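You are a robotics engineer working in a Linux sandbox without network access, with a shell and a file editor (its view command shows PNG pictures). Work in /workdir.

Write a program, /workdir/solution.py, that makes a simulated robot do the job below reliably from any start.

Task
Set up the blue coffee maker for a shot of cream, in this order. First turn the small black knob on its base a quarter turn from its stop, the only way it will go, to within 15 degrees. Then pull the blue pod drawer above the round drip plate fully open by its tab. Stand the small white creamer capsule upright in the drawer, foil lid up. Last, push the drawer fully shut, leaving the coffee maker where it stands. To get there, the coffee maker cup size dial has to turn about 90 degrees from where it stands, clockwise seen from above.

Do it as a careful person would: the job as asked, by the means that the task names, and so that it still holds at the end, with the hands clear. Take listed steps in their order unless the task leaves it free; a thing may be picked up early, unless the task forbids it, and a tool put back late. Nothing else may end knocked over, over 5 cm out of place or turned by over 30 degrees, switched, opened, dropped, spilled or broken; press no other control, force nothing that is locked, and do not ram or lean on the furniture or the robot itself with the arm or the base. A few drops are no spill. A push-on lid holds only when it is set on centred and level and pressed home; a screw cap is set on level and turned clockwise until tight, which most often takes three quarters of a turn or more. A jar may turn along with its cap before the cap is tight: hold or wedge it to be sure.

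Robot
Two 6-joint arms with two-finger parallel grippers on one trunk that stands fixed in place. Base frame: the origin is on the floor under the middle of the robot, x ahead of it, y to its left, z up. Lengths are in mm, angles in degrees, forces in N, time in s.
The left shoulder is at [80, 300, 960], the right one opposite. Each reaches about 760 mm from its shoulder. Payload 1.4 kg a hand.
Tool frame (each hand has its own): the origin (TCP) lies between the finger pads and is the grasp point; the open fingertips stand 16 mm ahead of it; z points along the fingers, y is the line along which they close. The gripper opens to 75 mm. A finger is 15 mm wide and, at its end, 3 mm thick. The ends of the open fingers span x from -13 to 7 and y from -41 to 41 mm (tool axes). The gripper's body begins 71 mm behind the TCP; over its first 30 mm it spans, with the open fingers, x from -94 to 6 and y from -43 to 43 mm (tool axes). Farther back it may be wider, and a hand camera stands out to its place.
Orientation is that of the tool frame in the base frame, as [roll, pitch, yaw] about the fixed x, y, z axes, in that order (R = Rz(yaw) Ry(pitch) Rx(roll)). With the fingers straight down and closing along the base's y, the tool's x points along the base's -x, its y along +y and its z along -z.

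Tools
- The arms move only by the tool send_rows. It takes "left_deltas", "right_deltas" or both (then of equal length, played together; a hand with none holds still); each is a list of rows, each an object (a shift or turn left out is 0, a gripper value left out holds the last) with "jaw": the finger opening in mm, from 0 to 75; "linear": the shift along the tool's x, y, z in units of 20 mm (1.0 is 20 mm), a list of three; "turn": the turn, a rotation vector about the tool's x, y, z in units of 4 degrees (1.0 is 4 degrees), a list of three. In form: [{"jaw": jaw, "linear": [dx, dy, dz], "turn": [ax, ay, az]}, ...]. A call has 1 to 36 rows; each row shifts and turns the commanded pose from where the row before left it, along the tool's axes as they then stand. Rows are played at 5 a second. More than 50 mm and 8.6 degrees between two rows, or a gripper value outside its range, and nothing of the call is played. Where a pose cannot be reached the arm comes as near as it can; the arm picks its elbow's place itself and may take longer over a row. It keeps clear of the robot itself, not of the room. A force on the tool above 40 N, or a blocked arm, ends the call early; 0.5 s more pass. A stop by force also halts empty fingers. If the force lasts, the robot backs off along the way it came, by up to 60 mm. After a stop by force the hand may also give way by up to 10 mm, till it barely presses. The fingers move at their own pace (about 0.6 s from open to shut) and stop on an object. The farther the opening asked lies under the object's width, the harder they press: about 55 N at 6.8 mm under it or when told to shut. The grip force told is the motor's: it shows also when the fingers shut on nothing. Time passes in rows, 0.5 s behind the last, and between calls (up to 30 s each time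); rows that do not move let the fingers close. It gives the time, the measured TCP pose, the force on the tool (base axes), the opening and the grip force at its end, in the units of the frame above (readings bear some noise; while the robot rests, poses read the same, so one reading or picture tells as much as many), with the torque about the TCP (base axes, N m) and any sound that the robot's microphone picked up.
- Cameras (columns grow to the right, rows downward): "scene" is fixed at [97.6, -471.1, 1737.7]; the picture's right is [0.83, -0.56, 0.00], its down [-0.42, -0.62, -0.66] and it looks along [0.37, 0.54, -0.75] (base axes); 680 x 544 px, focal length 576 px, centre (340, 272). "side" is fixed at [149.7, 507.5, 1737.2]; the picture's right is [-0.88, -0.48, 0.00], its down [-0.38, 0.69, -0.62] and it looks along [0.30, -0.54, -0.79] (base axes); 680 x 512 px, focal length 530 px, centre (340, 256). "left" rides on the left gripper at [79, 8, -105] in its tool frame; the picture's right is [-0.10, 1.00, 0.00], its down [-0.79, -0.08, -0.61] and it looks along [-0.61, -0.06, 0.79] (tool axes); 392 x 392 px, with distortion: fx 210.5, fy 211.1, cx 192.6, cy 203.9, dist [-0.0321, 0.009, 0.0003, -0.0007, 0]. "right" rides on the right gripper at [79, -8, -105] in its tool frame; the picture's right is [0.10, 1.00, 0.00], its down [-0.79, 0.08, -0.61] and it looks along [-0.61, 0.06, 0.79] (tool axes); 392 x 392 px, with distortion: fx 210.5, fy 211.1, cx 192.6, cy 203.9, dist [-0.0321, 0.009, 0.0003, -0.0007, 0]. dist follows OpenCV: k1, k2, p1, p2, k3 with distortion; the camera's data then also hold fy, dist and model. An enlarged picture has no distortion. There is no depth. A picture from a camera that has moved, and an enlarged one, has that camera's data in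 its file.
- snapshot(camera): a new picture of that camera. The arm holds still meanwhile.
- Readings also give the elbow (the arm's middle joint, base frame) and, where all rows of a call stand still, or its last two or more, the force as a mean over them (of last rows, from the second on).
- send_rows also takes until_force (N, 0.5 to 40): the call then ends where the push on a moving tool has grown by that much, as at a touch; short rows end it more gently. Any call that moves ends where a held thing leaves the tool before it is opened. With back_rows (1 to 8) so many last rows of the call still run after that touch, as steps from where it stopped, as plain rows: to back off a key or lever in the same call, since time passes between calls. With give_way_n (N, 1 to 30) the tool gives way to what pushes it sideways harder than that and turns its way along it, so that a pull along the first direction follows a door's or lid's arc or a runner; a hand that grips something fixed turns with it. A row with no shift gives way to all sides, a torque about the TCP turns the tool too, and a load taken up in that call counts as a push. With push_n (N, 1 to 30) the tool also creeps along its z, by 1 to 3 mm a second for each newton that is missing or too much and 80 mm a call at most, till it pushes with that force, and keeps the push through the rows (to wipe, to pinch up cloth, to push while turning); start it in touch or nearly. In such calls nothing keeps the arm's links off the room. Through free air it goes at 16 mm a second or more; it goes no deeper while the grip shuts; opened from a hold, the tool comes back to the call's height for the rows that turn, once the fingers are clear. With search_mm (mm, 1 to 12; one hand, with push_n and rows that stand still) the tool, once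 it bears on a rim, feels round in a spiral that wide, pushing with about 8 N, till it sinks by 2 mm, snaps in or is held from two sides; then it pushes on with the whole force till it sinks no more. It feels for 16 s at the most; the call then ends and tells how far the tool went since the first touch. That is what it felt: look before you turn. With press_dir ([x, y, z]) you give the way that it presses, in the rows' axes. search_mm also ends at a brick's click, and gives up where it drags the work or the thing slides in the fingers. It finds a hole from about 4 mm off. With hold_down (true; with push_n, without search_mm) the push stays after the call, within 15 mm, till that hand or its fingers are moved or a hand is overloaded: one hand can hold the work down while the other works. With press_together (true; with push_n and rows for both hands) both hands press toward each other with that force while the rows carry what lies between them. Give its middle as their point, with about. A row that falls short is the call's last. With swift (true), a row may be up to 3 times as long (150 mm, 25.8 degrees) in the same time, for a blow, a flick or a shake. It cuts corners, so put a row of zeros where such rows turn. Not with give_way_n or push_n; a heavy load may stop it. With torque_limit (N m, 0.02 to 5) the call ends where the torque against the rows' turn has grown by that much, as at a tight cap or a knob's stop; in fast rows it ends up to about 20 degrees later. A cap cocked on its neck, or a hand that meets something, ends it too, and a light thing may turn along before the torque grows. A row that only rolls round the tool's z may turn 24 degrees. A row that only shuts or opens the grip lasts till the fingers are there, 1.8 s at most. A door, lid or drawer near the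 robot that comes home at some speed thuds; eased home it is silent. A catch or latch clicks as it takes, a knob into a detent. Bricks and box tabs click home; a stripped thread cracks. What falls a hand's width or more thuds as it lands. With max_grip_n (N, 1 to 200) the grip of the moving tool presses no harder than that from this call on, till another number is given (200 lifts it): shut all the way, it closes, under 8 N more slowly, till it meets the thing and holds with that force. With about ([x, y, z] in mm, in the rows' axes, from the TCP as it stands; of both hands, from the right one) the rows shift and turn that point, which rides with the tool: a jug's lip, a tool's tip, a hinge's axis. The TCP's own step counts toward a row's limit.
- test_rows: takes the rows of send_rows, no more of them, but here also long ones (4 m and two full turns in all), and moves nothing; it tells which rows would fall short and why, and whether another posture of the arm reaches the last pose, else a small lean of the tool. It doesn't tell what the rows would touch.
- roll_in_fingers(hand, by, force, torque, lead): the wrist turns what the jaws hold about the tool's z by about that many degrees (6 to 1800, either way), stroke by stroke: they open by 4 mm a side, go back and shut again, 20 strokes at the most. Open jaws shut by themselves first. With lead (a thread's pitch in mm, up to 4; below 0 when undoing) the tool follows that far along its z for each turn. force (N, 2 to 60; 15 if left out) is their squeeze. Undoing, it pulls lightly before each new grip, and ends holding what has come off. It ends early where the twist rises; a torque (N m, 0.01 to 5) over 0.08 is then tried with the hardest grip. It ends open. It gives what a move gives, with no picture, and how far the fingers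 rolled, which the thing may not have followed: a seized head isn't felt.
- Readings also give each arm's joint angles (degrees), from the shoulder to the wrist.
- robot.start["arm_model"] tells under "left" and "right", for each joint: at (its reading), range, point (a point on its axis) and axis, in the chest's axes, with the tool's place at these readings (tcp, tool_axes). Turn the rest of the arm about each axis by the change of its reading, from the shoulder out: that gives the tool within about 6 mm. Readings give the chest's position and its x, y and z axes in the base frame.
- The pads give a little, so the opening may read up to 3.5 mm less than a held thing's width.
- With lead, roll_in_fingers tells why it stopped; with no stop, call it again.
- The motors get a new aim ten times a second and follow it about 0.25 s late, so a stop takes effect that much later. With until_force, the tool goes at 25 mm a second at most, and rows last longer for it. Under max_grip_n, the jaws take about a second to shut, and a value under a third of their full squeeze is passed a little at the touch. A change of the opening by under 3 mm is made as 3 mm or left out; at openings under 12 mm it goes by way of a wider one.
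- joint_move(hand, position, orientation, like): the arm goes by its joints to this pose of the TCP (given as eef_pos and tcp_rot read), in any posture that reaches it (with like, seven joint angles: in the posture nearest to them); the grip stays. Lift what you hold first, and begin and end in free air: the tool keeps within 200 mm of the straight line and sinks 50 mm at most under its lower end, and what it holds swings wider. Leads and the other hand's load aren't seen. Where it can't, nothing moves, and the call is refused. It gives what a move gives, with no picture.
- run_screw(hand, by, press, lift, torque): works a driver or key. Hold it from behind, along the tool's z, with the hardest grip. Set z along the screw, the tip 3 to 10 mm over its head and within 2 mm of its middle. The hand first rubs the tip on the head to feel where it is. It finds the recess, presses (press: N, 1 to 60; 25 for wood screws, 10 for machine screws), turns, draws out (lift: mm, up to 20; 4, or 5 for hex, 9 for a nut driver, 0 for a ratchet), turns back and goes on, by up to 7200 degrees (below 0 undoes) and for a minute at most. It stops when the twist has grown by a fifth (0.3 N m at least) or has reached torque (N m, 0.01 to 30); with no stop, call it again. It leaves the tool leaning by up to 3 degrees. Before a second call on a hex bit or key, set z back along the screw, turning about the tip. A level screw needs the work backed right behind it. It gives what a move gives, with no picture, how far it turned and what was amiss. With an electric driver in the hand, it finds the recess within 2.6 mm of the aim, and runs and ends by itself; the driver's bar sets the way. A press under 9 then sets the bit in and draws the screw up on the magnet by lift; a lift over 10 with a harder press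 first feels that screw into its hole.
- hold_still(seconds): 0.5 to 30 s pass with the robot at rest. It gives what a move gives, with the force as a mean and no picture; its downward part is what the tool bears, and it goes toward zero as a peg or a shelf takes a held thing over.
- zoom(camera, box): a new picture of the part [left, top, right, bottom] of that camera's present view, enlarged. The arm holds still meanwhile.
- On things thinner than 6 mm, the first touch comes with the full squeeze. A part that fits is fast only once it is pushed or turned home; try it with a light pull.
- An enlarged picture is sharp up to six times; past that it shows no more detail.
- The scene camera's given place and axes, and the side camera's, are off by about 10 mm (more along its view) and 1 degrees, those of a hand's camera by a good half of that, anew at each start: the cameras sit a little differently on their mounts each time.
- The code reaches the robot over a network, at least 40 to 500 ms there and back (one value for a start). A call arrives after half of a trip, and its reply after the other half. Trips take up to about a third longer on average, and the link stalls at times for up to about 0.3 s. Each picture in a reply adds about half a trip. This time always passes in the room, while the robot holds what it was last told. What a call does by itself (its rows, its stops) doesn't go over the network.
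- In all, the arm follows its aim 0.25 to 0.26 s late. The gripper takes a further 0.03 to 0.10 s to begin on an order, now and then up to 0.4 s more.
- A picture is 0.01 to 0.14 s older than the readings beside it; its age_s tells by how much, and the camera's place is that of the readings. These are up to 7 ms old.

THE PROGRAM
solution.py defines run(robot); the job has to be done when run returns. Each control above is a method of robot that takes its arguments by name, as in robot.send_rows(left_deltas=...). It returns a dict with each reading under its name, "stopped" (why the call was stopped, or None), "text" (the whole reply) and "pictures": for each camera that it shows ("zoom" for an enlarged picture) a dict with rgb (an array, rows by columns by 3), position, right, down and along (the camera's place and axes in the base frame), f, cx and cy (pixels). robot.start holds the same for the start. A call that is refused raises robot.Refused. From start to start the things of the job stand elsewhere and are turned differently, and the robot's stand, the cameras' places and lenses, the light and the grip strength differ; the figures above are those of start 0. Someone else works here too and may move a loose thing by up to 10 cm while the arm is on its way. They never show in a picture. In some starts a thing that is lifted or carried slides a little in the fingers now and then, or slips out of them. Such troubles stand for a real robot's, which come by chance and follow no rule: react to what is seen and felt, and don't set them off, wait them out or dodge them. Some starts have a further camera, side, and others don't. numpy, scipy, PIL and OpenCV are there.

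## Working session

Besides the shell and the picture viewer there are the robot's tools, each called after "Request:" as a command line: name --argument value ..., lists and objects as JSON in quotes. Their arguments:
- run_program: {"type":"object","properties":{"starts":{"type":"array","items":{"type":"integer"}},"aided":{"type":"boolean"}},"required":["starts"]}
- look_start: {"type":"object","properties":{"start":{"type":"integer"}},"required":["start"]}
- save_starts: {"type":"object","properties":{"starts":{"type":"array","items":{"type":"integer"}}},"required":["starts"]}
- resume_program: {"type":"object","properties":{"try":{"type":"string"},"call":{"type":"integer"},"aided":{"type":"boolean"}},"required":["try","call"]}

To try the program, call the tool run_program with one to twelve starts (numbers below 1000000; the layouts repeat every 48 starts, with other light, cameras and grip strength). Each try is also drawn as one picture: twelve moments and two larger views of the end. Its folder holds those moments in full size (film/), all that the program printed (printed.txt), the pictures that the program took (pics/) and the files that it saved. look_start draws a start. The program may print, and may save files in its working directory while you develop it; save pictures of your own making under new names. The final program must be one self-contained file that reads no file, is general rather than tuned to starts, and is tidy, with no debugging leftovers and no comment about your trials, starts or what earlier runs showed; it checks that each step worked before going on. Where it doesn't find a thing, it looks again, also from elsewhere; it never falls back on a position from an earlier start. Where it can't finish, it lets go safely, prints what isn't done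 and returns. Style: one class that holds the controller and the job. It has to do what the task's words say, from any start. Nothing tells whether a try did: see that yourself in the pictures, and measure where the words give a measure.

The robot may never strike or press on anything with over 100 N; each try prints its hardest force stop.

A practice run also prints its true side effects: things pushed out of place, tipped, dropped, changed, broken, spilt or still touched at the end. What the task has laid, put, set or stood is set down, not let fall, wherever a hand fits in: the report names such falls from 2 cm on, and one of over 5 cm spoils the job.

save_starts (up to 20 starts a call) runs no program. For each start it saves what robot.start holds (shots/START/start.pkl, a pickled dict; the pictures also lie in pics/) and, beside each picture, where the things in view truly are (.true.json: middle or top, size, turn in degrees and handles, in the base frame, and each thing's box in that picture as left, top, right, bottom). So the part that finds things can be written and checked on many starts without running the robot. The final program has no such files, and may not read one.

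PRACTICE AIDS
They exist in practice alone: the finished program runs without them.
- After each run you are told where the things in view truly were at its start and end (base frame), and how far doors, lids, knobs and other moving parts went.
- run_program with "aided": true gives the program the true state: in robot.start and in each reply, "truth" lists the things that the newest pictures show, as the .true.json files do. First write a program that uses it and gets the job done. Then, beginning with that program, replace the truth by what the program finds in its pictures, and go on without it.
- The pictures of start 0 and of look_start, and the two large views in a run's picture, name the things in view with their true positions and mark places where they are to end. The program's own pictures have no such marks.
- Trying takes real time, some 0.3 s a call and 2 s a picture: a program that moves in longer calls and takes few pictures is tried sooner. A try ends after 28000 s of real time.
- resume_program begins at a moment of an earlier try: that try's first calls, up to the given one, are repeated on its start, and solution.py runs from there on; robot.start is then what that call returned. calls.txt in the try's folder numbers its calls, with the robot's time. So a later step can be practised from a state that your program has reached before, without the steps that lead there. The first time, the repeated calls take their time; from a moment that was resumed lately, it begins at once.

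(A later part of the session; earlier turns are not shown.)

```bash
cd /workdir; cat > tab.py <<'E'
import json,pickle,glob,os
for s in range(48):
    if not os.path.exists(f'shots/{s}'): continue
    d=pickle.load(open(f'shots/{s}/start.pkl','rb'))
    T={}
    for f in glob.glob(f'shots/{s}/pics/*.true.json'):
        for t in json.load(open(f))['things']: T.setdefault(t['name'],t)
    cm=T.get('coffee maker');c=[v for k,v in T.items() if 'creamer' in k]
    dl=T.get('coffee maker cup size dial');dr=T.get('coffee maker pod drawer')
    print(s,'cm',cm and (cm['centre'],cm['size'],cm['yaw']),'dial',dl and (dl['centre'],dl['now'],dl['shut_open']),'dr',dr and (dr['handles'],dr['axis'],dr['shut_open']),'cup',[(x['centre'],x['size'],x['tilt']) for x in c], list(d['pictures']))
    print('    ',[k for k in T if 'coffee maker' not in k], d['left_eef_pos'],d['right_eef_pos'],d['chest position'],d['pictures']['scene']['position'])
E
python3 tab.py
```

```text
0 cm ([641.0, 4.0, 1088.0], [124.0, 197.0, 270.0], -97.0) dial ([569.0, 49.0, 997.0], 0.0, [0.0, 120.0]) dr ([[558.0, 14.0, 1122.0]], [-0.99, 0.12, 0.0], [0.0, 95.0]) cup [([629.0, -141.0, 962.0], [38.0, 38.0, 24.0], 0)] ['scene', 'right', 'left', 'side']
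     ['plain creamer cup', 'sideboard drawer', 'mug', 'silicone bar mat'] [308.3, 301.5, 885.0] [397.8, -300.3, 884.2] [-0.1, 0.2, 959.9] [  97.6 -471.1 1737.7]
1 cm None dial ([619.0, 99.0, 997.0], 0.0, [0.0, 120.0]) dr ([[608.0, 64.0, 1122.0]], [-0.99, 0.12, 0.0], [0.0, 95.0]) cup [([591.0, -104.0, 962.0], [38.0, 38.0, 24.0], 0)] ['scene', 'right', 'left', 'side']
     ['plain creamer cup', 'sideboard drawer', 'silicone bar mat', 'mug'] [398.0, 303.0, 885.3] [398.8, -300.8, 884.5] [0.0, -0.1, 960.1] [ 244.2  603.  1651.8]
2 cm None dial ([619.0, 99.0, 997.0], 0.0, [0.0, 120.0]) dr ([[608.0, 64.0, 1122.0]], [-0.99, 0.12, 0.0], [0.0, 95.0]) cup [([660.0, -61.0, 962.0], [38.0, 38.0, 24.0], 0)] ['scene', 'right', 'left', 'side']
     ['plain creamer cup', 'sideboard drawer', 'silicone bar mat', 'mug'] [397.3, 301.3, 885.6] [398.1, -298.1, 884.2] [-0.1, -0.0, 960.0] [-123.4  691.1 1862.8]
3 cm ([641.0, 4.0, 1088.0], [124.0, 197.0, 270.0], -97.0) dial ([569.0, 49.0, 997.0], 0.0, [0.0, 120.0]) dr ([[558.0, 14.0, 1122.0]], [-0.99, 0.12, 0.0], [0.0, 95.0]) cup [([495.0, -99.0, 962.0], [38.0, 38.0, 24.0], 0)] ['scene', 'right', 'left', 'side']
     ['plain creamer cup', 'sideboard drawer', 'mug', 'silicone bar mat'] [302.9, 298.6, 888.4] [395.6, -298.0, 884.0] [0.1, 0.1, 960.0] [ -13.3  538.2 2090. ]
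4 cm ([641.0, 4.0, 1088.0], [124.0, 197.0, 270.0], -97.0) dial ([569.0, 49.0, 997.0], 0.0, [0.0, 120.0]) dr ([[558.0, 14.0, 1122.0]], [-0.99, 0.12, 0.0], [0.0, 95.0]) cup [([611.0, -158.0, 962.0], [38.0, 38.0, 24.0], 0)] ['scene', 'right', 'left', 'side']
     ['plain creamer cup', 'sideboard drawer', 'mug', 'silicone bar mat'] [306.0, 300.5, 884.4] [393.9, -300.7, 884.5] [-0.1, 0.0, 960.0] [ 205.1  686.2 1563.1]
5 cm ([691.0, 54.0, 1088.0], [124.0, 197.0, 270.0], -97.0) dial ([619.0, 99.0, 997.0], 0.0, [0.0, 120.0]) dr ([[608.0, 64.0, 1122.0]], [-0.99, 0.12, 0.0], [0.0, 95.0]) cup [([691.0, -54.0, 962.0], [38.0, 38.0, 24.0], 0)] ['scene', 'right', 'left', 'side']
     ['plain creamer cup', 'sideboard drawer', 'silicone bar mat', 'mug'] [398.4, 299.7, 885.6] [396.1, -302.2, 884.3] [-0.1, -0.0, 960.1] [ 519.8 -661.5 1642.4]
6 cm None dial ([569.0, 99.0, 997.0], 0.0, [0.0, 120.0]) dr ([[558.0, 64.0, 1122.0]], [-0.99, 0.12, 0.0], [0.0, 95.0]) cup [([666.0, -91.0, 962.0], [38.0, 38.0, 24.0], 0)] ['scene', 'right', 'left', 'side']
     ['plain creamer cup', 'sideboard drawer', 'silicone bar mat', 'mug'] [303.1, 298.4, 888.2] [397.5, -298.8, 884.2] [-0.1, -0.0, 960.0] [   7.8 -521.3 1624.3]
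7 cm None dial ([619.0, 99.0, 997.0], 0.0, [0.0, 120.0]) dr ([[608.0, 64.0, 1122.0]], [-0.99, 0.12, 0.0], [0.0, 95.0]) cup [([604.0, -85.0, 962.0], [38.0, 38.0, 24.0], 0)] ['scene', 'right', 'left', 'side']
     ['plain creamer cup', 'sideboard drawer', 'silicone bar mat', 'mug'] [393.7, 302.4, 891.7] [398.3, -299.2, 884.4] [-0.2, -0.0, 960.1] [ -76.2  639.  1945.2]
8 cm None dial ([619.0, 49.0, 997.0], 0.0, [0.0, 120.0]) dr ([[608.0, 14.0, 1122.0]], [-0.99, 0.12, 0.0], [0.0, 95.0]) cup [([602.0, -145.0, 962.0], [38.0, 38.0, 24.0], 0)] ['scene', 'right', 'left', 'side']
     ['plain creamer cup', 'sideboard drawer', 'silicone bar mat', 'mug', 'quail figurine'] [397.6, 297.8, 885.3] [394.0, -301.5, 884.5] [0.1, 0.3, 960.1] [ 235.2  441.8 1785. ]
9 cm None dial ([619.0, 49.0, 997.0], 0.0, [0.0, 120.0]) dr ([[608.0, 14.0, 1122.0]], [-0.99, 0.12, 0.0], [0.0, 95.0]) cup [([615.0, -127.0, 962.0], [38.0, 38.0, 24.0], 0)] ['scene', 'right', 'left', 'side']
     ['plain creamer cup', 'sideboard drawer', 'silicone bar mat', 'mug', 'quail figurine'] [396.7, 298.2, 885.3] [398.9, -298.2, 884.4] [0.0, 0.1, 960.1] [  -7.9  481.2 1581. ]
10 cm ([641.0, 4.0, 1088.0], [124.0, 197.0, 270.0], -97.0) dial ([569.0, 49.0, 997.0], 0.0, [0.0, 120.0]) dr ([[558.0, 14.0, 1122.0]], [-0.99, 0.12, 0.0], [0.0, 95.0]) cup [([561.0, -124.0, 962.0], [38.0, 38.0, 24.0], 0)] ['scene', 'right', 'left', 'side']
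     ['plain creamer cup', 'sideboard drawer', 'mug', 'silicone bar mat'] [305.4, 300.6, 884.7] [393.9, -300.6, 884.5] [0.1, 0.1, 960.0] [  31.9  557.8 1614.5]
11 cm None dial ([669.0, 49.0, 997.0], 0.0, [0.0, 120.0]) dr ([[658.0, 14.0, 1122.0]], [-0.99, 0.12, 0.0], [0.0, 95.0]) cup [([703.0, -125.0, 962.0], [38.0, 38.0, 24.0], 0)] ['scene', 'right', 'left', 'side']
     ['plain creamer cup', 'sideboard drawer', 'mug', 'silicone bar mat'] [397.2, 299.8, 884.9] [396.8, -297.3, 884.2] [-0.2, -0.2, 960.1] [  57.8 -490.6 1616. ]
12 cm None dial ([619.0, 49.0, 997.0], 0.0, [0.0, 120.0]) dr ([[608.0, 14.0, 1122.0]], [-0.99, 0.12, 0.0], [0.0, 95.0]) cup [([630.0, -120.0, 962.0], [38.0, 38.0, 24.0], 0)] ['scene', 'right', 'left', 'side']
     ['plain creamer cup', 'sideboard drawer', 'mug', 'silicone bar mat', 'quail figurine'] [398.2, 301.8, 885.5] [397.5, -300.1, 884.4] [0.1, -0.1, 959.9] [ -69.6  544.1 2014.6]
13 cm ([641.0, 4.0, 1088.0], [124.0, 197.0, 270.0], -97.0) dial ([569.0, 49.0, 997.0], 0.0, [0.0, 120.0]) dr ([[558.0, 14.0, 1122.0]], [-0.99, 0.12, 0.0], [0.0, 95.0]) cup [([683.0, -149.0, 962.0], [38.0, 38.0, 24.0], 0)] ['scene', 'right', 'left', 'side']
     ['plain creamer cup', 'sideboard drawer', 'mug', 'silicone bar mat'] [307.2, 302.1, 884.7] [398.4, -301.6, 884.2] [0.1, 0.1, 960.1] [  -32.7 -1005.8  2274.9]
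14 cm ([691.0, 54.0, 1088.0], [124.0, 197.0, 270.0], -97.0) dial ([619.0, 99.0, 997.0], 0.0, [0.0, 120.0]) dr ([[608.0, 64.0, 1122.0]], [-0.99, 0.12, 0.0], [0.0, 95.0]) cup [([627.0, -101.0, 962.0], [38.0, 38.0, 24.0], 0)] ['scene', 'right', 'left', 'side']
     ['plain creamer cup', 'sideboard drawer', 'silicone bar mat', 'mug'] [398.2, 297.5, 885.5] [397.0, -299.2, 884.2] [-0.1, 0.0, 959.9] [ 173.9  536.7 1676.8]
15 cm None dial ([669.0, 49.0, 997.0], 0.0, [0.0, 120.0]) dr ([[658.0, 14.0, 1122.0]], [-0.99, 0.12, 0.0], [0.0, 95.0]) cup [([702.0, -117.0, 962.0], [38.0, 38.0, 24.0], 0)] ['scene', 'right', 'left', 'side']
     ['plain creamer cup', 'sideboard drawer', 'mug', 'silicone bar mat'] [397.9, 303.2, 885.4] [397.8, -302.6, 884.7] [-0.1, 0.0, 960.0] [ 140.3 -588.8 2094.2]
16 cm None dial ([669.0, 149.0, 997.0], 0.0, [0.0, 120.0]) dr ([[658.0, 114.0, 1122.0]], [-0.99, 0.12, 0.0], [0.0, 95.0]) cup [([645.0, -14.0, 962.0], [38.0, 38.0, 24.0], 0)] ['scene', 'right', 'left', 'side']
     ['plain creamer cup', 'sideboard drawer', 'silicone bar mat', 'mug'] [398.8, 302.4, 885.3] [397.4, -297.9, 884.3] [0.1, 0.0, 959.9] [  39.7  576.  2052.5]
17 cm ([641.0, 4.0, 1088.0], [124.0, 197.0, 270.0], -97.0) dial ([569.0, 49.0, 997.0], 0.0, [0.0, 120.0]) dr ([[558.0, 14.0, 1122.0]], [-0.99, 0.12, 0.0], [0.0, 95.0]) cup [([658.0, -116.0, 962.0], [38.0, 38.0, 24.0], 0)] ['scene', 'right', 'left', 'side']
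     ['plain creamer cup', 'sideboard drawer', 'mug', 'silicone bar mat'] [302.5, 302.2, 890.5] [393.9, -298.1, 884.3] [-0.0, 0.1, 959.9] [ -68.  -625.4 2004. ]
18 cm ([641.0, 4.0, 1088.0], [124.0, 197.0, 270.0], -97.0) dial ([569.0, 49.0, 997.0], 0.0, [0.0, 120.0]) dr ([[558.0, 14.0, 1122.0]], [-0.99, 0.12, 0.0], [0.0, 95.0]) cup [([625.0, -151.0, 962.0], [38.0, 38.0, 24.0], 0)] ['scene', 'right', 'left', 'side']
     ['plain creamer cup', 'sideboard drawer', 'mug', 'silicone bar mat'] [306.1, 300.7, 884.7] [396.3, -300.5, 884.5] [-0.1, 0.2, 959.9] [ 146.3 -531.4 1716.1]
19 cm ([691.0, 54.0, 1088.0], [124.0, 197.0, 270.0], -97.0) dial ([619.0, 99.0, 997.0], 0.0, [0.0, 120.0]) dr ([[608.0, 64.0, 1122.0]], [-0.99, 0.12, 0.0], [0.0, 95.0]) cup [([556.0, -60.0, 962.0], [38.0, 38.0, 24.0], 0)] ['scene', 'right', 'left', 'side']
     ['plain creamer cup', 'sideboard drawer', 'silicone bar mat', 'mug'] [397.5, 297.1, 884.6] [395.0, -299.3, 884.4] [-0.0, 0.1, 959.9] [ 115.8  515.3 1659.7]
20 cm ([691.0, 104.0, 1088.0], [124.0, 197.0, 270.0], -97.0) dial ([619.0, 149.0, 997.0], 0.0, [0.0, 120.0]) dr ([[608.0, 114.0, 1122.0]], [-0.99, 0.12, 0.0], [0.0, 95.0]) cup [([610.0, -43.0, 962.0], [38.0, 38.0, 24.0], 0)] ['scene', 'right', 'left', 'side']
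     ['plain creamer cup', 'sideboard drawer', 'silicone bar mat', 'mug'] [399.2, 301.2, 885.8] [396.8, -302.6, 884.2] [-0.1, 0.1, 960.0] [ 214.6  654.6 1565.2]
21 cm ([641.0, 4.0, 1088.0], [124.0, 197.0, 270.0], -97.0) dial ([569.0, 49.0, 997.0], 0.0, [0.0, 120.0]) dr ([[558.0, 14.0, 1122.0]], [-0.99, 0.12, 0.0], [0.0, 95.0]) cup [([678.0, -153.0, 962.0], [38.0, 38.0, 24.0], 0)] ['scene', 'right', 'left', 'side']
     ['plain creamer cup', 'sideboard drawer', 'mug', 'silicone bar mat'] [302.4, 300.3, 887.6] [397.5, -300.8, 884.6] [-0.1, 0.0, 959.9] [-210.2  799.3 1725.6]
22 cm None dial ([569.0, 149.0, 997.0], 0.0, [0.0, 120.0]) dr ([[558.0, 114.0, 1122.0]], [-0.99, 0.12, 0.0], [0.0, 95.0]) cup [([524.0, -40.0, 962.0], [38.0, 38.0, 24.0], 0)] ['scene', 'right', 'left', 'side']
     ['plain creamer cup', 'sideboard drawer', 'silicone bar mat', 'mug'] [307.1, 299.5, 885.1] [397.7, -299.7, 884.6] [0.1, 0.1, 959.9] [ 128.7  673.3 1529.1]
23 cm None dial ([569.0, 99.0, 997.0], 0.0, [0.0, 120.0]) dr ([[558.0, 64.0, 1122.0]], [-0.99, 0.12, 0.0], [0.0, 95.0]) cup [([557.0, -62.0, 962.0], [38.0, 38.0, 24.0], 0)] ['scene', 'right', 'left', 'side']
     ['plain creamer cup', 'sideboard drawer', 'silicone bar mat', 'mug'] [306.6, 302.4, 884.7] [397.9, -302.3, 884.4] [0.1, -0.1, 959.9] [  70.   604.8 2092.9]
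24 cm ([641.0, 4.0, 1088.0], [124.0, 197.0, 270.0], -97.0) dial ([569.0, 49.0, 997.0], 0.0, [0.0, 120.0]) dr ([[558.0, 14.0, 1122.0]], [-0.99, 0.12, 0.0], [0.0, 95.0]) cup [([519.0, -117.0, 962.0], [38.0, 38.0, 24.0], 0)] ['scene', 'right', 'left', 'side']
     ['plain creamer cup', 'sideboard drawer', 'mug', 'silicone bar mat'] [307.0, 302.5, 885.2] [397.9, -297.8, 884.5] [-0.0, 0.0, 960.1] [  13.   730.6 1973.2]
25 cm None dial ([669.0, 99.0, 997.0], 0.0, [0.0, 120.0]) dr ([[658.0, 64.0, 1122.0]], [-0.99, 0.12, 0.0], [0.0, 95.0]) cup [([682.0, -109.0, 962.0], [38.0, 38.0, 24.0], 0)] ['scene', 'right', 'left', 'side']
     ['plain creamer cup', 'sideboard drawer', 'silicone bar mat', 'mug'] [393.4, 300.5, 891.4] [396.9, -301.1, 884.2] [-0.0, 0.2, 960.1] [ 156.3  368.4 1788. ]
26 cm None dial ([669.0, 99.0, 997.0], 0.0, [0.0, 120.0]) dr ([[658.0, 64.0, 1122.0]], [-0.99, 0.12, 0.0], [0.0, 95.0]) cup [([598.0, -27.0, 962.0], [38.0, 38.0, 24.0], 0)] ['scene', 'right', 'left', 'side']
     ['plain creamer cup', 'sideboard drawer', 'silicone bar mat', 'mug'] [399.1, 298.7, 884.7] [396.5, -300.4, 884.1] [-0.0, 0.1, 960.0] [ 421.2 -685.6 1616.7]
27 cm None dial ([619.0, 99.0, 997.0], 0.0, [0.0, 120.0]) dr ([[608.0, 64.0, 1122.0]], [-0.99, 0.12, 0.0], [0.0, 95.0]) cup [([703.0, -108.0, 962.0], [38.0, 38.0, 24.0], 0)] ['scene', 'right', 'left', 'side']
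     ['plain creamer cup', 'sideboard drawer', 'silicone bar mat', 'mug'] [396.9, 300.6, 885.9] [398.0, -300.8, 884.5] [-0.1, -0.1, 960.0] [ 146.6  489.  1706.3]
28 cm ([691.0, -46.0, 1088.0], [124.0, 197.0, 270.0], -97.0) dial ([619.0, -1.0, 997.0], 0.0, [0.0, 120.0]) dr ([[608.0, -36.0, 1122.0]], [-0.99, 0.12, 0.0], [0.0, 95.0]) cup [([627.0, -205.0, 962.0], [38.0, 38.0, 24.0], 0)] ['scene', 'right', 'left', 'side']
     ['plain creamer cup', 'mug', 'sideboard drawer', 'silicone bar mat', 'quail figurine'] [395.6, 300.6, 888.2] [397.7, -299.0, 884.4] [0.1, -0.1, 960.0] [ 300.6 -444.4 1806.4]
29 cm ([641.0, 4.0, 1088.0], [124.0, 197.0, 270.0], -97.0) dial ([569.0, 49.0, 997.0], 0.0, [0.0, 120.0]) dr ([[558.0, 14.0, 1122.0]], [-0.99, 0.12, 0.0], [0.0, 95.0]) cup [([653.0, -133.0, 962.0], [38.0, 38.0, 24.0], 0)] ['scene', 'right', 'left', 'side']
     ['plain creamer cup', 'sideboard drawer', 'mug', 'silicone bar mat'] [306.4, 301.1, 885.1] [398.1, -299.8, 884.3] [-0.0, -0.1, 959.9] [ -57.6 -716.3 1941.8]
30 cm None dial ([569.0, 149.0, 997.0], 0.0, [0.0, 120.0]) dr ([[558.0, 114.0, 1122.0]], [-0.99, 0.12, 0.0], [0.0, 95.0]) cup [([647.0, -19.0, 962.0], [38.0, 38.0, 24.0], 0)] ['scene', 'right', 'left', 'side']
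     ['plain creamer cup', 'sideboard drawer', 'silicone bar mat', 'mug'] [306.3, 300.2, 885.2] [397.7, -299.9, 884.6] [0.0, 0.1, 960.0] [  44.9  377.6 1767.7]
31 cm None dial ([569.0, 149.0, 997.0], 0.0, [0.0, 120.0]) dr ([[558.0, 114.0, 1122.0]], [-0.99, 0.12, 0.0], [0.0, 95.0]) cup [([634.0, -14.0, 962.0], [38.0, 38.0, 24.0], 0)] ['scene', 'right', 'left', 'side']
     ['plain creamer cup', 'sideboard drawer', 'silicone bar mat', 'mug'] [306.1, 302.1, 885.4] [398.0, -302.9, 884.5] [0.1, 0.0, 960.1] [  -3.3  341.3 1760.4]
32 cm None dial ([669.0, 99.0, 997.0], 0.0, [0.0, 120.0]) dr ([[658.0, 64.0, 1122.0]], [-0.99, 0.12, 0.0], [0.0, 95.0]) cup [([698.0, -79.0, 962.0], [38.0, 38.0, 24.0], 0)] ['scene', 'right', 'left', 'side']
     ['plain creamer cup', 'sideboard drawer', 'silicone bar mat', 'mug'] [397.7, 297.5, 884.7] [398.3, -299.6, 884.2] [-0.2, 0.3, 960.0] [ 106.5 -555.  1595.3]
33 cm None dial ([619.0, 99.0, 997.0], 0.0, [0.0, 120.0]) dr ([[608.0, 64.0, 1122.0]], [-0.99, 0.12, 0.0], [0.0, 95.0]) cup [([722.0, -97.0, 962.0], [38.0, 38.0, 24.0], 0)] ['scene', 'right', 'left', 'side']
     ['plain creamer cup', 'sideboard drawer', 'silicone bar mat', 'mug'] [396.8, 300.3, 884.6] [396.8, -300.3, 884.4] [0.0, -0.1, 959.9] [ -81.9  577.3 1983.2]
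34 cm ([691.0, 54.0, 1088.0], [124.0, 197.0, 270.0], -97.0) dial ([619.0, 99.0, 997.0], 0.0, [0.0, 120.0]) dr ([[608.0, 64.0, 1122.0]], [-0.99, 0.12, 0.0], [0.0, 95.0]) cup [([706.0, -103.0, 962.0], [38.0, 38.0, 24.0], 0)] ['scene', 'right', 'left', 'side']
     ['plain creamer cup', 'sideboard drawer', 'silicone bar mat', 'mug'] [397.8, 299.2, 886.1] [398.0, -300.6, 884.6] [-0.0, 0.2, 960.0] [ 277.8 -621.8 1640.5]
35 cm None dial ([619.0, 99.0, 997.0], 0.0, [0.0, 120.0]) dr ([[608.0, 64.0, 1122.0]], [-0.99, 0.12, 0.0], [0.0, 95.0]) cup [([543.0, -101.0, 962.0], [38.0, 38.0, 24.0], 0)] ['scene', 'right', 'left', 'side']
     ['plain creamer cup', 'sideboard drawer', 'silicone bar mat', 'mug'] [396.0, 303.2, 886.5] [397.8, -300.8, 884.5] [0.2, 0.1, 959.9] [ 190.2 -559.2 1667.5]
36 cm ([691.0, 104.0, 1088.0], [124.0, 197.0, 270.0], -97.0) dial ([619.0, 149.0, 997.0], 0.0, [0.0, 120.0]) dr ([[608.0, 114.0, 1122.0]], [-0.99, 0.12, 0.0], [0.0, 95.0]) cup [([637.0, -15.0, 962.0], [38.0, 38.0, 24.0], 0)] ['scene', 'right', 'left', 'side']
     ['plain creamer cup', 'sideboard drawer', 'silicone bar mat', 'mug'] [396.9, 301.1, 886.2] [396.7, -302.9, 884.5] [-0.2, -0.0, 960.1] [ 125.5 -523.9 1663.8]
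37 cm None dial ([619.0, 49.0, 997.0], 0.0, [0.0, 120.0]) dr ([[608.0, 14.0, 1122.0]], [-0.99, 0.12, 0.0], [0.0, 95.0]) cup [([566.0, -164.0, 962.0], [38.0, 38.0, 24.0], 0)] ['scene', 'right', 'left', 'side']
     ['plain creamer cup', 'sideboard drawer', 'silicone bar mat', 'mug', 'quail figurine'] [399.5, 297.2, 885.2] [398.6, -301.3, 884.3] [-0.0, -0.0, 960.0] [ 230.7  454.7 1772.8]
38 cm None dial ([569.0, 99.0, 997.0], 0.0, [0.0, 120.0]) dr ([[558.0, 64.0, 1122.0]], [-0.99, 0.12, 0.0], [0.0, 95.0]) cup [([614.0, -92.0, 962.0], [38.0, 38.0, 24.0], 0)] ['scene', 'right', 'left', 'side']
     ['plain creamer cup', 'sideboard drawer', 'silicone bar mat', 'mug'] [307.1, 299.9, 884.7] [396.6, -302.6, 884.1] [-0.1, 0.0, 960.1] [  96.8 -628.2 1577.1]
39 cm None dial ([669.0, 99.0, 997.0], 0.0, [0.0, 120.0]) dr ([[658.0, 64.0, 1122.0]], [-0.99, 0.12, 0.0], [0.0, 95.0]) cup [([635.0, -99.0, 962.0], [38.0, 38.0, 24.0], 0)] ['scene', 'right', 'left', 'side']
     ['plain creamer cup', 'sideboard drawer', 'silicone bar mat', 'mug'] [398.7, 303.6, 885.9] [397.1, -301.7, 884.4] [-0.1, 0.1, 959.8] [ 546.8  598.3 1738.5]
```

```bash
cd /workdir; cat > mont.py <<'E'
import pickle,json,numpy as np,cv2,sys
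ims=[]
for s in range(0,12):
    d=pickle.load(open(f'shots/{s}/start.pkl','rb'))
    im=d['pictures']['scene']['rgb']
    im=cv2.resize(im,(510,408))
    cv2.putText(im,str(s),(5,20),0,0.7,(255,0,0),2)
    ims.append(im)
M=np.vstack([np.hstack(ims[i*4:i*4+4]) for i in range(3)])
cv2.imwrite('pics/m.png',M[...,::-1])
d=pickle.load(open(f'shots/0/start.pkl','rb'))
a=d['pictures']['scene']['rgb'][100:350,360:560]; b=d['pictures']['side']['rgb'][60:310,130:330]
cv2.imwrite('pics/z.png',cv2.resize(np.hstack([a,b]),None,fx=4,fy=4,interpolation=cv2.INTER_CUBIC)[...,::-1])
E
python3 mont.py
```

```text
(no output)
```

View /workdir/pics/m.png

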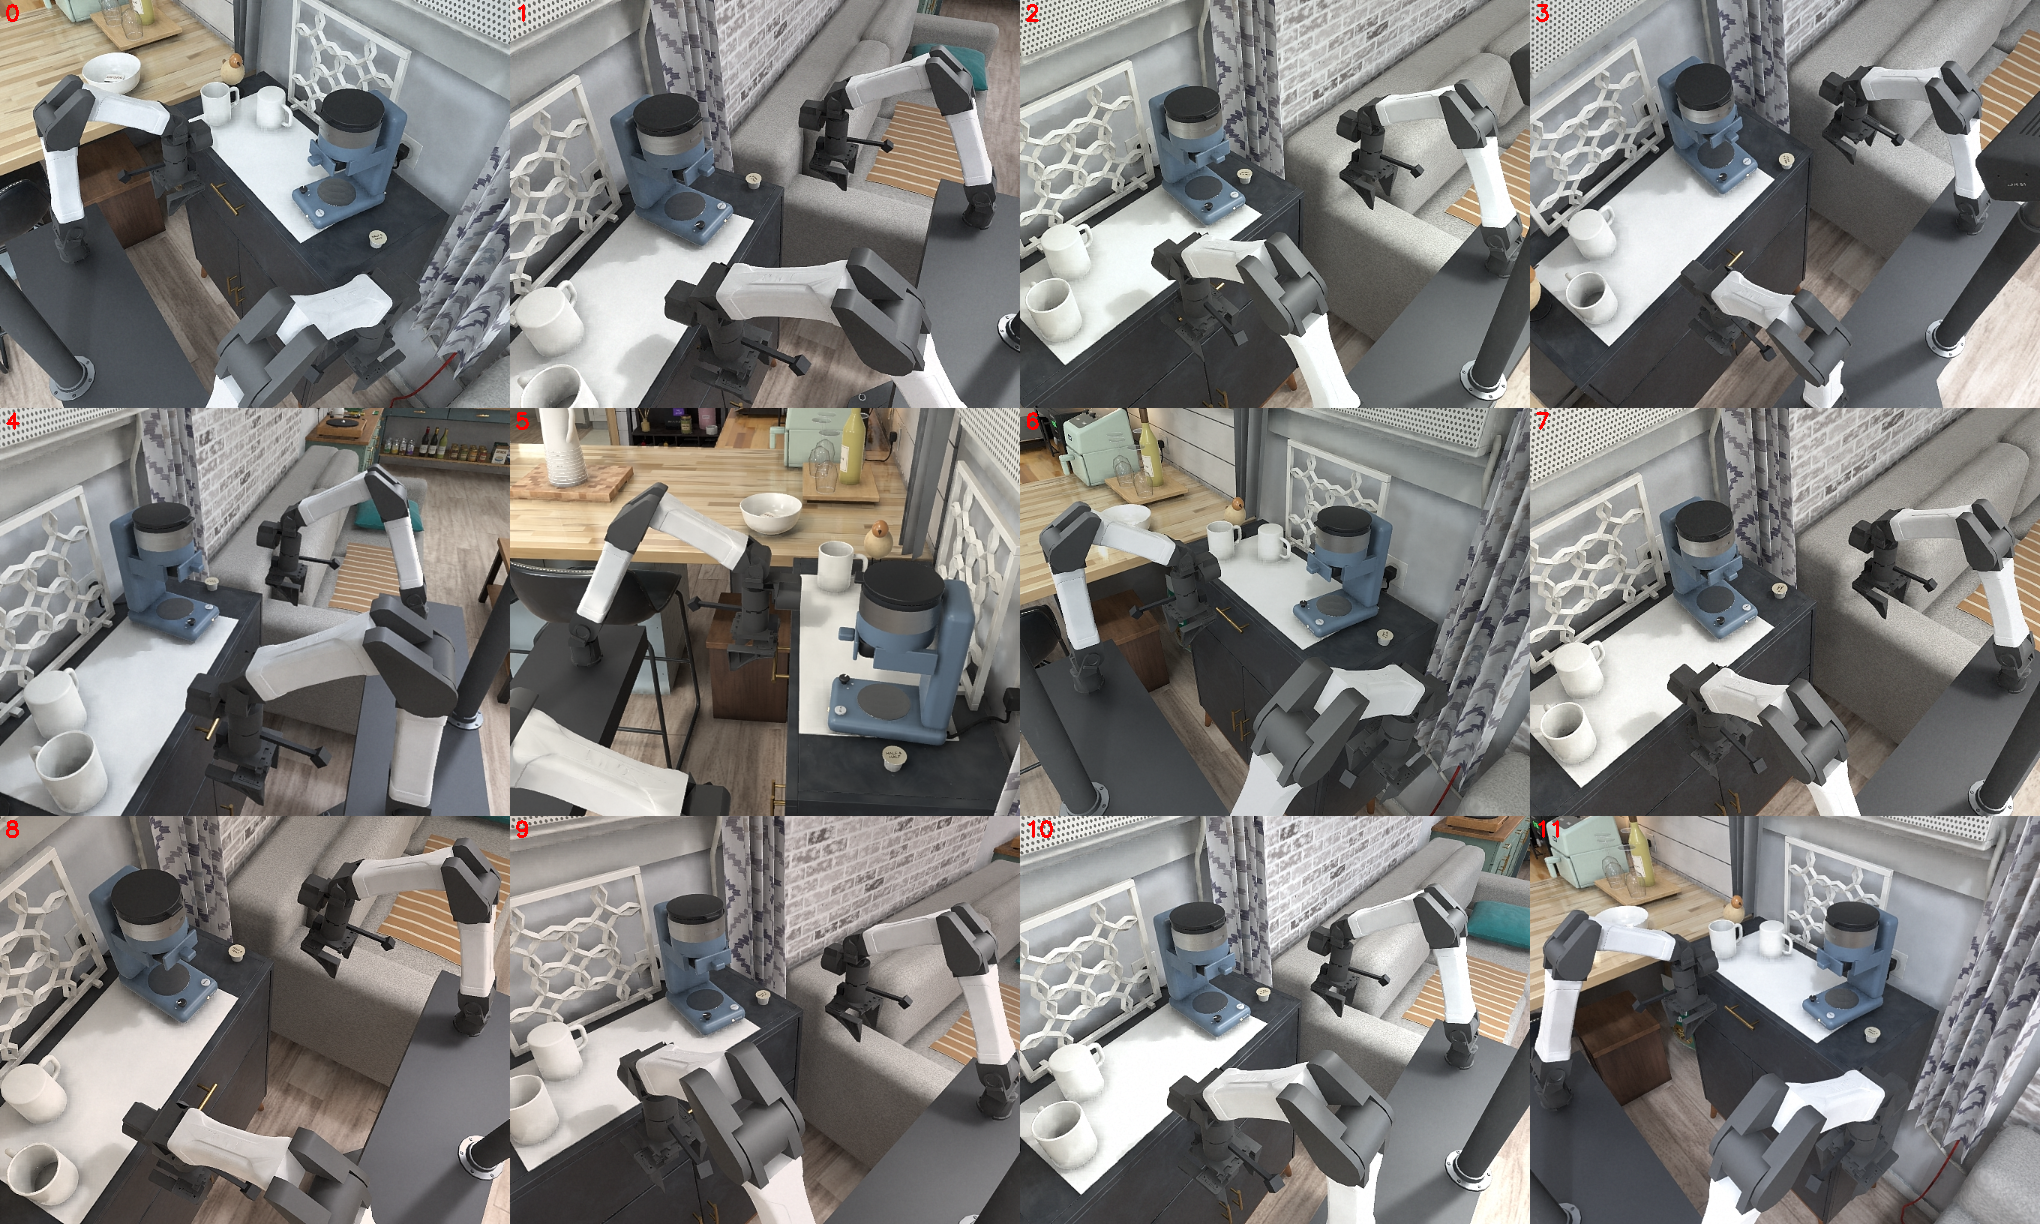

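View /workdir/pics/z.png

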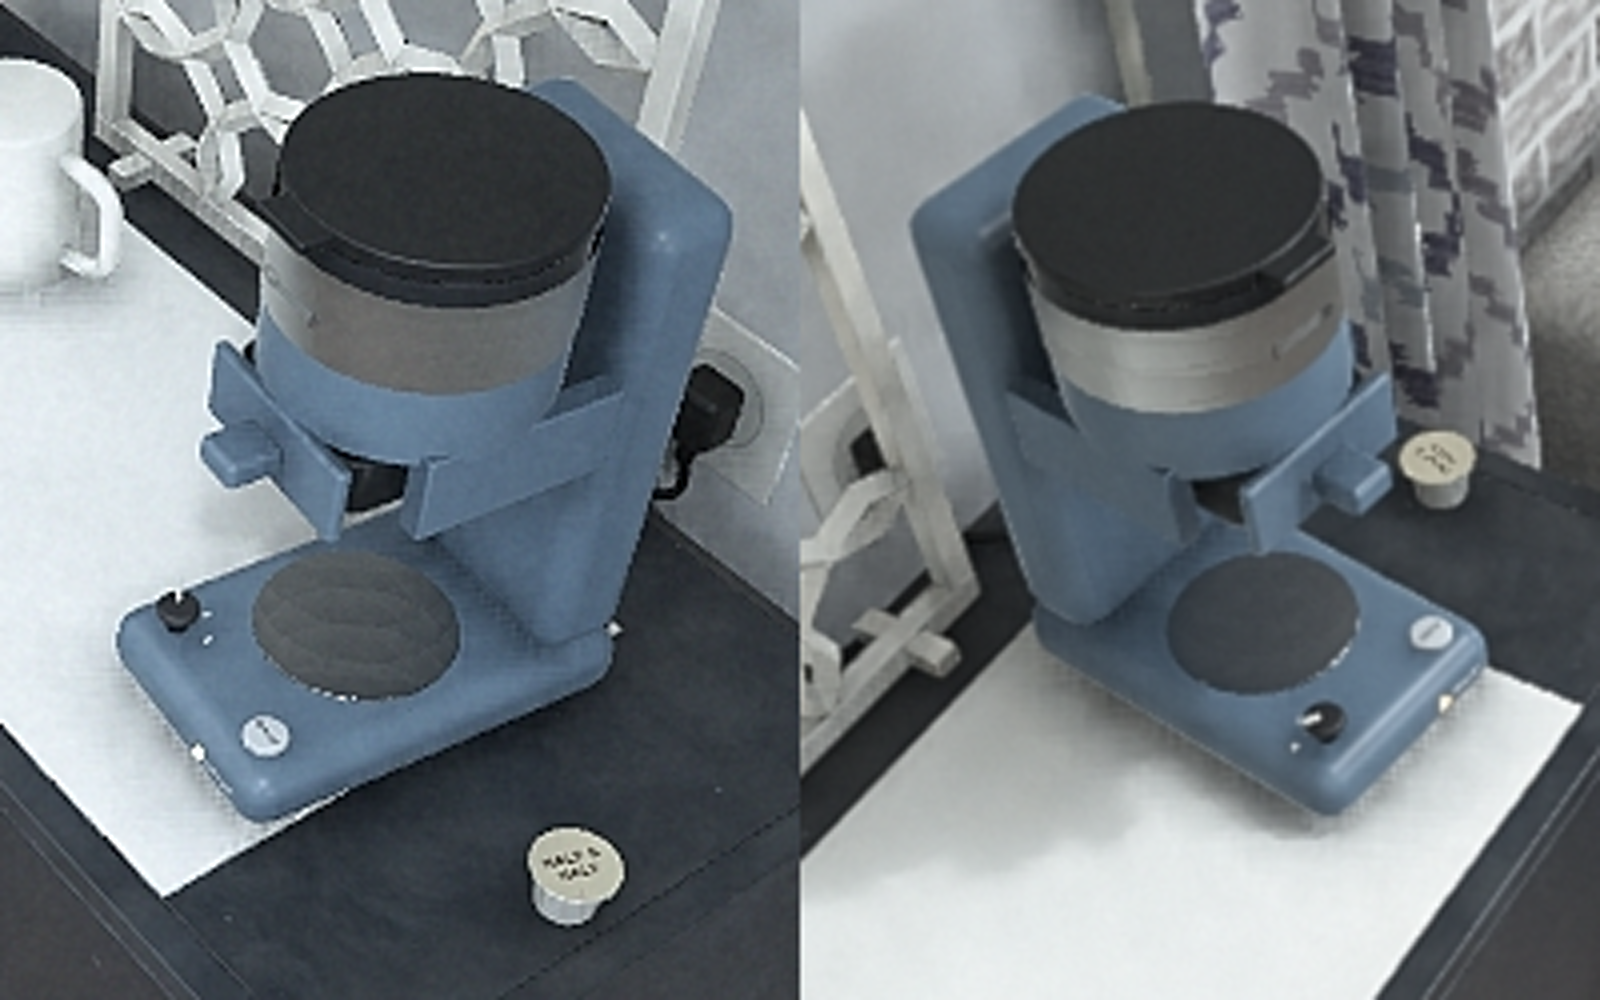

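```bash
cd /workdir; cat > solution.py <<'E'
import numpy as np, pickle
def proj(c,p):
    d=np.array(p,float)-c['position']; z=d@c['along']
    return c['cx']+c['f']*(d@c['right'])/z, c['cy']+c['f']*(d@c['down'])/z
def run(robot):
    T={t['name']:t for t in robot.start['truth']} if isinstance(robot.start['truth'],list) else None
    print(type(robot.start['truth']), list(T))
    print([m for m in dir(robot) if not m.startswith('_')])
    out=[]
    for cam in ('scene','side'):
        if cam not in robot.start['pictures']: continue
        c=robot.start['pictures'][cam]
        dial=np.array(T['coffee maker cup size dial']['centre'])
        for p,h in ((dial+[40,-35,0],55),(dial+[20,-40,125],55),(T['plain creamer cup']['centre'],30),(dial+[72,-45,91],130)):
            u,v=proj(c,p)
            r=robot.zoom(camera=cam,box=[int(u-h),int(v-h),int(u+h),int(v+h)])
            z=r['pictures']['zoom']
            print(cam,{k:(x if k!='rgb' else x.shape) for k,x in z.items()})
            out.append(r)
    r=robot.zoom(camera='left',box=[90,130,290,330]); out.append(r)
    print({k:(x if k!='rgb' else x.shape) for k,x in r['pictures']['zoom'].items()})
    print(r['text'])
    r=robot.send_rows(left_deltas=[{'jaw':20}]*5); print(r['text']); print(list(r), list(r['pictures']))
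    r=robot.test_rows(left_deltas=[{'linear':[0,0,-10]},{'turn':[0,-10,0]},{'linear':[0,0,40]}]); print(r)
    pickle.dump(out,open('out.pkl','wb'))
E
```

```text
(no output)
```

Request:
run_program --starts '[0]' --aided true

```text
start 0: the program ran to its end; ended at 3 s after 11 calls; force stops 0; side effects: none; picture: runs/003_start0/film.png
truly, at the start (base frame, mm): coffee maker cup size dial middle [569.0, 49.0, 997.0], turned to 0.0 degrees (shut 0.0, open 120.0); coffee maker pod drawer middle [610.0, 8.0, 1119.0], slid to 0.0 (shut 0.0, open 95.0); plain creamer cup middle [629.0, -141.0, 962.0], turned -18.0 degrees; sideboard drawer middle [581.0, 205.0, 804.0], slid to 0.0 (shut 0.0, open 254.0); mug middle [589.0, 450.0, 1002.0], turned 0.0 degrees; silicone bar mat middle [625.0, 225.0, 951.0], turned 0.0 degrees; coffee maker brew button middle [559.0, -24.0, 989.0], slid to -0.0 (shut 0.0, open 3.0); mug middle [695.0, 332.0, 1001.0], turned -75.0 degrees; coffee maker middle [641.0, 4.0, 1088.0], turned -97.0 degrees
truly, at the end (base frame, mm): coffee maker cup size dial middle [569.0, 49.0, 997.0], turned to 0.0 degrees (shut 0.0, open 120.0); coffee maker pod drawer middle [610.0, 8.0, 1119.0], slid to 0.0 (shut 0.0, open 95.0); plain creamer cup middle [629.0, -141.0, 962.0], turned -18.0 degrees; sideboard drawer middle [581.0, 205.0, 804.0], slid to 0.0 (shut 0.0, open 254.0); mug middle [589.0, 450.0, 1002.0], turned 0.0 degrees; silicone bar mat middle [625.0, 225.0, 951.0], turned 0.0 degrees; coffee maker brew button middle [559.0, -24.0, 989.0], slid to -0.0 (shut 0.0, open 3.0); mug middle [695.0, 332.0, 1001.0], turned -75.0 degrees; coffee maker middle [641.0, 4.0, 1088.0], turned -97.0 degrees
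truly, parts that move: coffee maker cup size dial turns from 0 (shut) to 120 (open) degrees: 0 at the start, 0 to 0 on the way, 0 at the end; coffee maker pod drawer slides from 0 (shut) to 95 (open) mm: 0 at the start, 0 to 0 on the way, 0 at the end; sideboard drawer slides from 0 (shut) to 254 (open) mm: 0 at the start, 0 to 0 on the way, 0 at the end; coffee maker brew button slides from 0 (shut) to 3 (open) mm: -0 at the start, -0 to -0 on the way, -0 at the end
.9]
chest axes: [[1.0, 0.0, 0.0], [0.0, 1.0, 0.0], [0.0, 0.0, 1.0]]
['stopped', 'text', 't', 'left_eef_pos', 'left_tcp_rot', 'left_wrist_force', 'left_mean force', 'left_torque', 'left_width', 'left_gripper_force', 'left_joint angles', 'left_elbow', 'right_eef_pos', 'right_tcp_rot', 'right_wrist_force', 'right_mean force', 'right_torque', 'right_width', 'right_gripper_force', 'right_joint angles', 'right_elbow', "left joints allow a turn about the tool's z of", 'chest position', 'chest axes', 'truth', 'pictures'] []
{'stopped': None, 'text': 'left hand would fall short: row 1, 2, 3 (row 1: joint 4 at its end (1 is at the shoulder); short by 50.0 mm and 0.0 degrees; no clear posture reaches the last pose from here)', 'left hand would fall short': 'row 1, 2, 3 (row 1: joint 4 at its end (1 is at the shoulder); short by 50.0 mm and 0.0 degrees; no clear posture reaches the last pose from here)', 'truth': [{'name': 'coffee maker cup size dial', 'centre': [569.0, 49.0, 997.0], 'handles': [[569.0, 49.0, 999.0]], 'moves': 'turns', 'axis': [0.0, 0.0, -1.0], 'pivot': [569.0, 49.0, 987.0], 'now': 0.0, 'shut_open': [0.0, 120.0]}, {'name': 'coffee maker pod drawer', 'centre': [610.0, 8.0, 1119.0], 'handles': [[558.0, 14.0, 1122.0]], 'moves': 'slides', 'axis': [-0.99, 0.12, 0.0], 'now': 0.0, 'shut_open': [0.0, 95.0]}, {'name':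 'plain creamer cup', 'centre': [629.0, -141.0, 962.0], 'size': [38.0, 38.0, 24.0], 'yaw': -18.0, 'tilt': 0, 'foot_top_z': [950.0, 974.0]}, {'name': 'sideboard drawer', 'centre': [581.0, 205.0, 804.0], 'handles': [[439.0, 205.0, 905.0]], 'moves': 'slides', 'axis': [-1.0, 0.0, 0.0], 'now': 0.0, 'shut_open': [0.0, 254.0]}, {'name': 'mug', 'centre': [589.0, 450.0, 1002.0], 'size': [119.0, 80.0, 97.0], 'yaw': 0.0, 'tilt': 0, 'foot_top_z': [953.0, 1050.0], 'handles': [[641.0, 450.0, 1008.0]]}, {'name': 'silicone bar mat', 'centre': [625.0, 225.0, 951.0], 'size': [270.0, 540.0, 3.0], 'yaw': 0.0, 'tilt': 0, 'foot_top_z': [950.0, 953.0]}, {'name': 'coffee maker brew button', 'centre': [559.0, -24.0, 989.0], 'handles': [[559.0, -24.0, 992.0]], 'moves': 'slides', 'axis': [0.0, 0.0, -1.0], 'now': -0.0, 'shut_open': [0.0, 3.0]}, {'name': 'mug', 'centre': [695.0, 332.0, 1001.0], 'size': [119.0, 80.0, 97.0], 'yaw': -75.0, 'tilt': 180, 'foot_top_z': [953.0, 1050.0], 'handles': [[708.0, 281.0, 995.0]]}, {'name': 'coffee maker', 'centre': [641.0, 4.0, 1088.0], 'size': [124.0, 197.0, 270.0], 'yaw': -97.0, 'tilt': 0, 'foot_top_z': [953.0, 1223.0]}], 'pictures': {}}
```

```bash
cd /workdir; ls -R runs/003_start0; head -c 3500 runs/003_start0/printed.txt; cat runs/003_start0/calls.txt | cut -c1-200
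```

```text
runs/003_start0:
calls.txt
film
film.png
out.pkl
pics
printed.txt
solution.py

runs/003_start0/film:
00_0s.png
01_0s.png
02_0s.png
03_0s.png
04_0s.png
05_0s.png
06_3s.png
07_3s.png
08_3s.png
09_3s.png
10_3s.png
11_3s.png

runs/003_start0/pics:
000_left.json
000_left.png
000_right.json
000_right.png
000_scene.json
000_scene.png
000_side.json
000_side.png
001_zoom.json
001_zoom.png
002_zoom.json
002_zoom.png
003_zoom.json
003_zoom.png
004_zoom.json
004_zoom.png
005_zoom.json
005_zoom.png
006_zoom.json
006_zoom.png
007_zoom.json
007_zoom.png
008_zoom.json
008_zoom.png
009_zoom.json
009_zoom.png
<class 'list'> ['coffee maker cup size dial', 'coffee maker pod drawer', 'plain creamer cup', 'sideboard drawer', 'mug', 'silicone bar mat', 'coffee maker brew button', 'coffee maker']
['Refused', 'start']
scene {'position': array([  97.6, -471.1, 1737.7]), 'right': array([ 0.8268, -0.5625,  0.    ]), 'down': array([-0.4245, -0.624 , -0.656 ]), 'along': array([ 0.369 ,  0.5424, -0.7547]), 'f': 2849.1, 'cx': -80.4, 'cy': 370.9, 'age_s': 0.055, 'rgb': (544, 680, 3)}
scene {'position': array([  97.6, -471.1, 1737.7]), 'right': array([ 0.8268, -0.5625,  0.    ]), 'down': array([-0.4245, -0.624 , -0.656 ]), 'along': array([ 0.369 ,  0.5424, -0.7547]), 'f': 2849.1, 'cx': -85.3, 'cy': 603.3, 'age_s': 0.055, 'rgb': (544, 680, 3)}
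scene {'position': array([  97.6, -471.1, 1737.7]), 'right': array([ 0.8268, -0.5625,  0.    ]), 'down': array([-0.4245, -0.624 , -0.656 ]), 'along': array([ 0.369 ,  0.5424, -0.7547]), 'f': 5223.4, 'cx': -1038.1, 'cy': -145.1, 'age_s': 0.034, 'rgb': (544, 680, 3)}
scene {'position': array([  97.6, -471.1, 1737.7]), 'right': array([ 0.8268, -0.5625,  0.    ]), 'down': array([-0.4245, -0.624 , -0.656 ]), 'along': array([ 0.369 ,  0.5424, -0.7547]), 'f': 1205.4, 'cx': 109.8, 'cy': 401.7, 'age_s': 0.048, 'rgb': (544, 680, 3)}
side {'position': array([ 149.7,  507.5, 1737.2]), 'right': array([-0.8772, -0.48  ,  0.    ]), 'down': array([-0.3769,  0.6887, -0.6194]), 'along': array([ 0.2973, -0.5434, -0.7851]), 'f': 2467.3, 'cx': 758.9, 'cy': 395.6, 'age_s': 0.044, 'rgb': (512, 680, 3)}
side {'position': array([ 149.7,  507.5, 1737.2]), 'right': array([-0.8772, -0.48  ,  0.    ]), 'down': array([-0.3769,  0.6887, -0.6194]), 'along': array([ 0.2973, -0.5434, -0.7851]), 'f': 2467.3, 'cx': 749.6, 'cy': 614.4, 'age_s': 0.024, 'rgb': (512, 680, 3)}
side {'position': array([ 149.7,  507.5, 1737.2]), 'right': array([-0.8772, -0.48  ,  0.    ]), 'down': array([-0.3769,  0.6887, -0.6194]), 'along': array([ 0.2973, -0.5434, -0.7851]), 'f': 4523.4, 'cx': 792.3, 'cy': 861.9, 'age_s': 0.024, 'rgb': (512, 680, 3)}
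side {'position': array([ 149.7,  507.5, 1737.2]), 'right': array([-0.8772, -0.48  ,  0.    ]), 'down': array([-0.3769,  0.6887, -0.6194]), 'along': array([ 0.2973, -0.5434, -0.7851]), 'f': 1043.9, 'cx': 552.7, 'cy': 403.7, 'age_s': 0.038, 'rgb': (512, 680, 3)}
{'position': array([230.1, 309.7, 989.4]), 'right': array([0.0999, 0.9949, 0.0073]), 'down': array([ 0.7799, -0.0828,  0.6204]), 'along': array([ 0.6179, -0.0562, -0.7843]), 'f': 406.0, 'cx': 200.7, 'cy': 144.6, 'age_s': 0.056, 'rgb': (392, 392, 3)}
1.93 times; it has an f, cx and cy of its own
t: 2.8
left_eef_pos: [308.3, 301.8, 885.1]
left_tcp_rot: [179.7, 0.6, 179.9]
left_wrist_force: [-0.5, 0.0, 0.5]
left_mean force: [0.14, 0.18, 0.04]
left_torque: [0.0, -0.01, -0.01]
left_width: 20.1
left_gripper_force: 0.0
left_joint angles: [-0.1, 7.9, 0.0, 118.1, 53.3, 90.3, -0.2]
left_elbow: [116.0, 300.3, 1221.1]
right_eef_pos: [397.8, -300.4, 884.2]
right_tcp_rot: [179.6, 0.1, -179.9]
right_wrist_force: [0.0, 0.5, 0.3]
right_mean force: [-0.12, -0.06, 0.16]
right_torque: [0.03, 0.0, 0.01]
right_width: 75.1
right_gripper_force: 0.1
right_joint angles: [-0.2, 26.8, 0.0, 93.3, 59.7, 89.6, -0.3]
right_elbow: [199.0, -300.0, 1196.2]
left joints allow a turn about the tool's z of: [120.0, -120.0]
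chest position: [-0.1, 0.2, 959.9]
chest axes: [[1.0, 0.0, 0.0], [0.0, 1.0, 0.0], [0.0, 0.0, 1.0]]
['stopped', 'text', 't', 'left_eef_pos', 'left_tcp_rot', 'left_wrist_force', 'left_mean forc1 0.1 s zoom
2 0.2 s zoom
3 0.2 s zoom
4 0.3 s zoom
5 0.4 s zoom
6 0.5 s zoom
7 0.6 s zoom
8 0.7 s zoom
9 0.8 s zoom
10 2.8 s send_rows
11 2.8 s test_rows
```

```bash
cd /workdir; cat > mo.py <<'E'
import sys,cv2,numpy as np
# usage: mo.py out cols scale files...
out,cols,sc=sys.argv[1],int(sys.argv[2]),float(sys.argv[3])
ims=[cv2.imread(f) for f in sys.argv[4:]]
ims=[cv2.resize(i,None,fx=sc,fy=sc,interpolation=cv2.INTER_CUBIC if sc>1 else cv2.INTER_AREA) for i in ims]
H=max(i.shape[0] for i in ims);W=max(i.shape[1] for i in ims)
rows=(len(ims)+cols-1)//cols
M=np.zeros((H*rows,W*cols,3),np.uint8)
for k,i in enumerate(ims):
    M[k//cols*H:k//cols*H+i.shape[0],k%cols*W:k%cols*W+i.shape[1]]=i
cv2.imwrite(out,M)
E
p=runs/003_start0/pics; python3 mo.py pics/z.png 3 1 $p/00{1,2,3,5,6,7}_zoom.png
```

```text
(no output)
```

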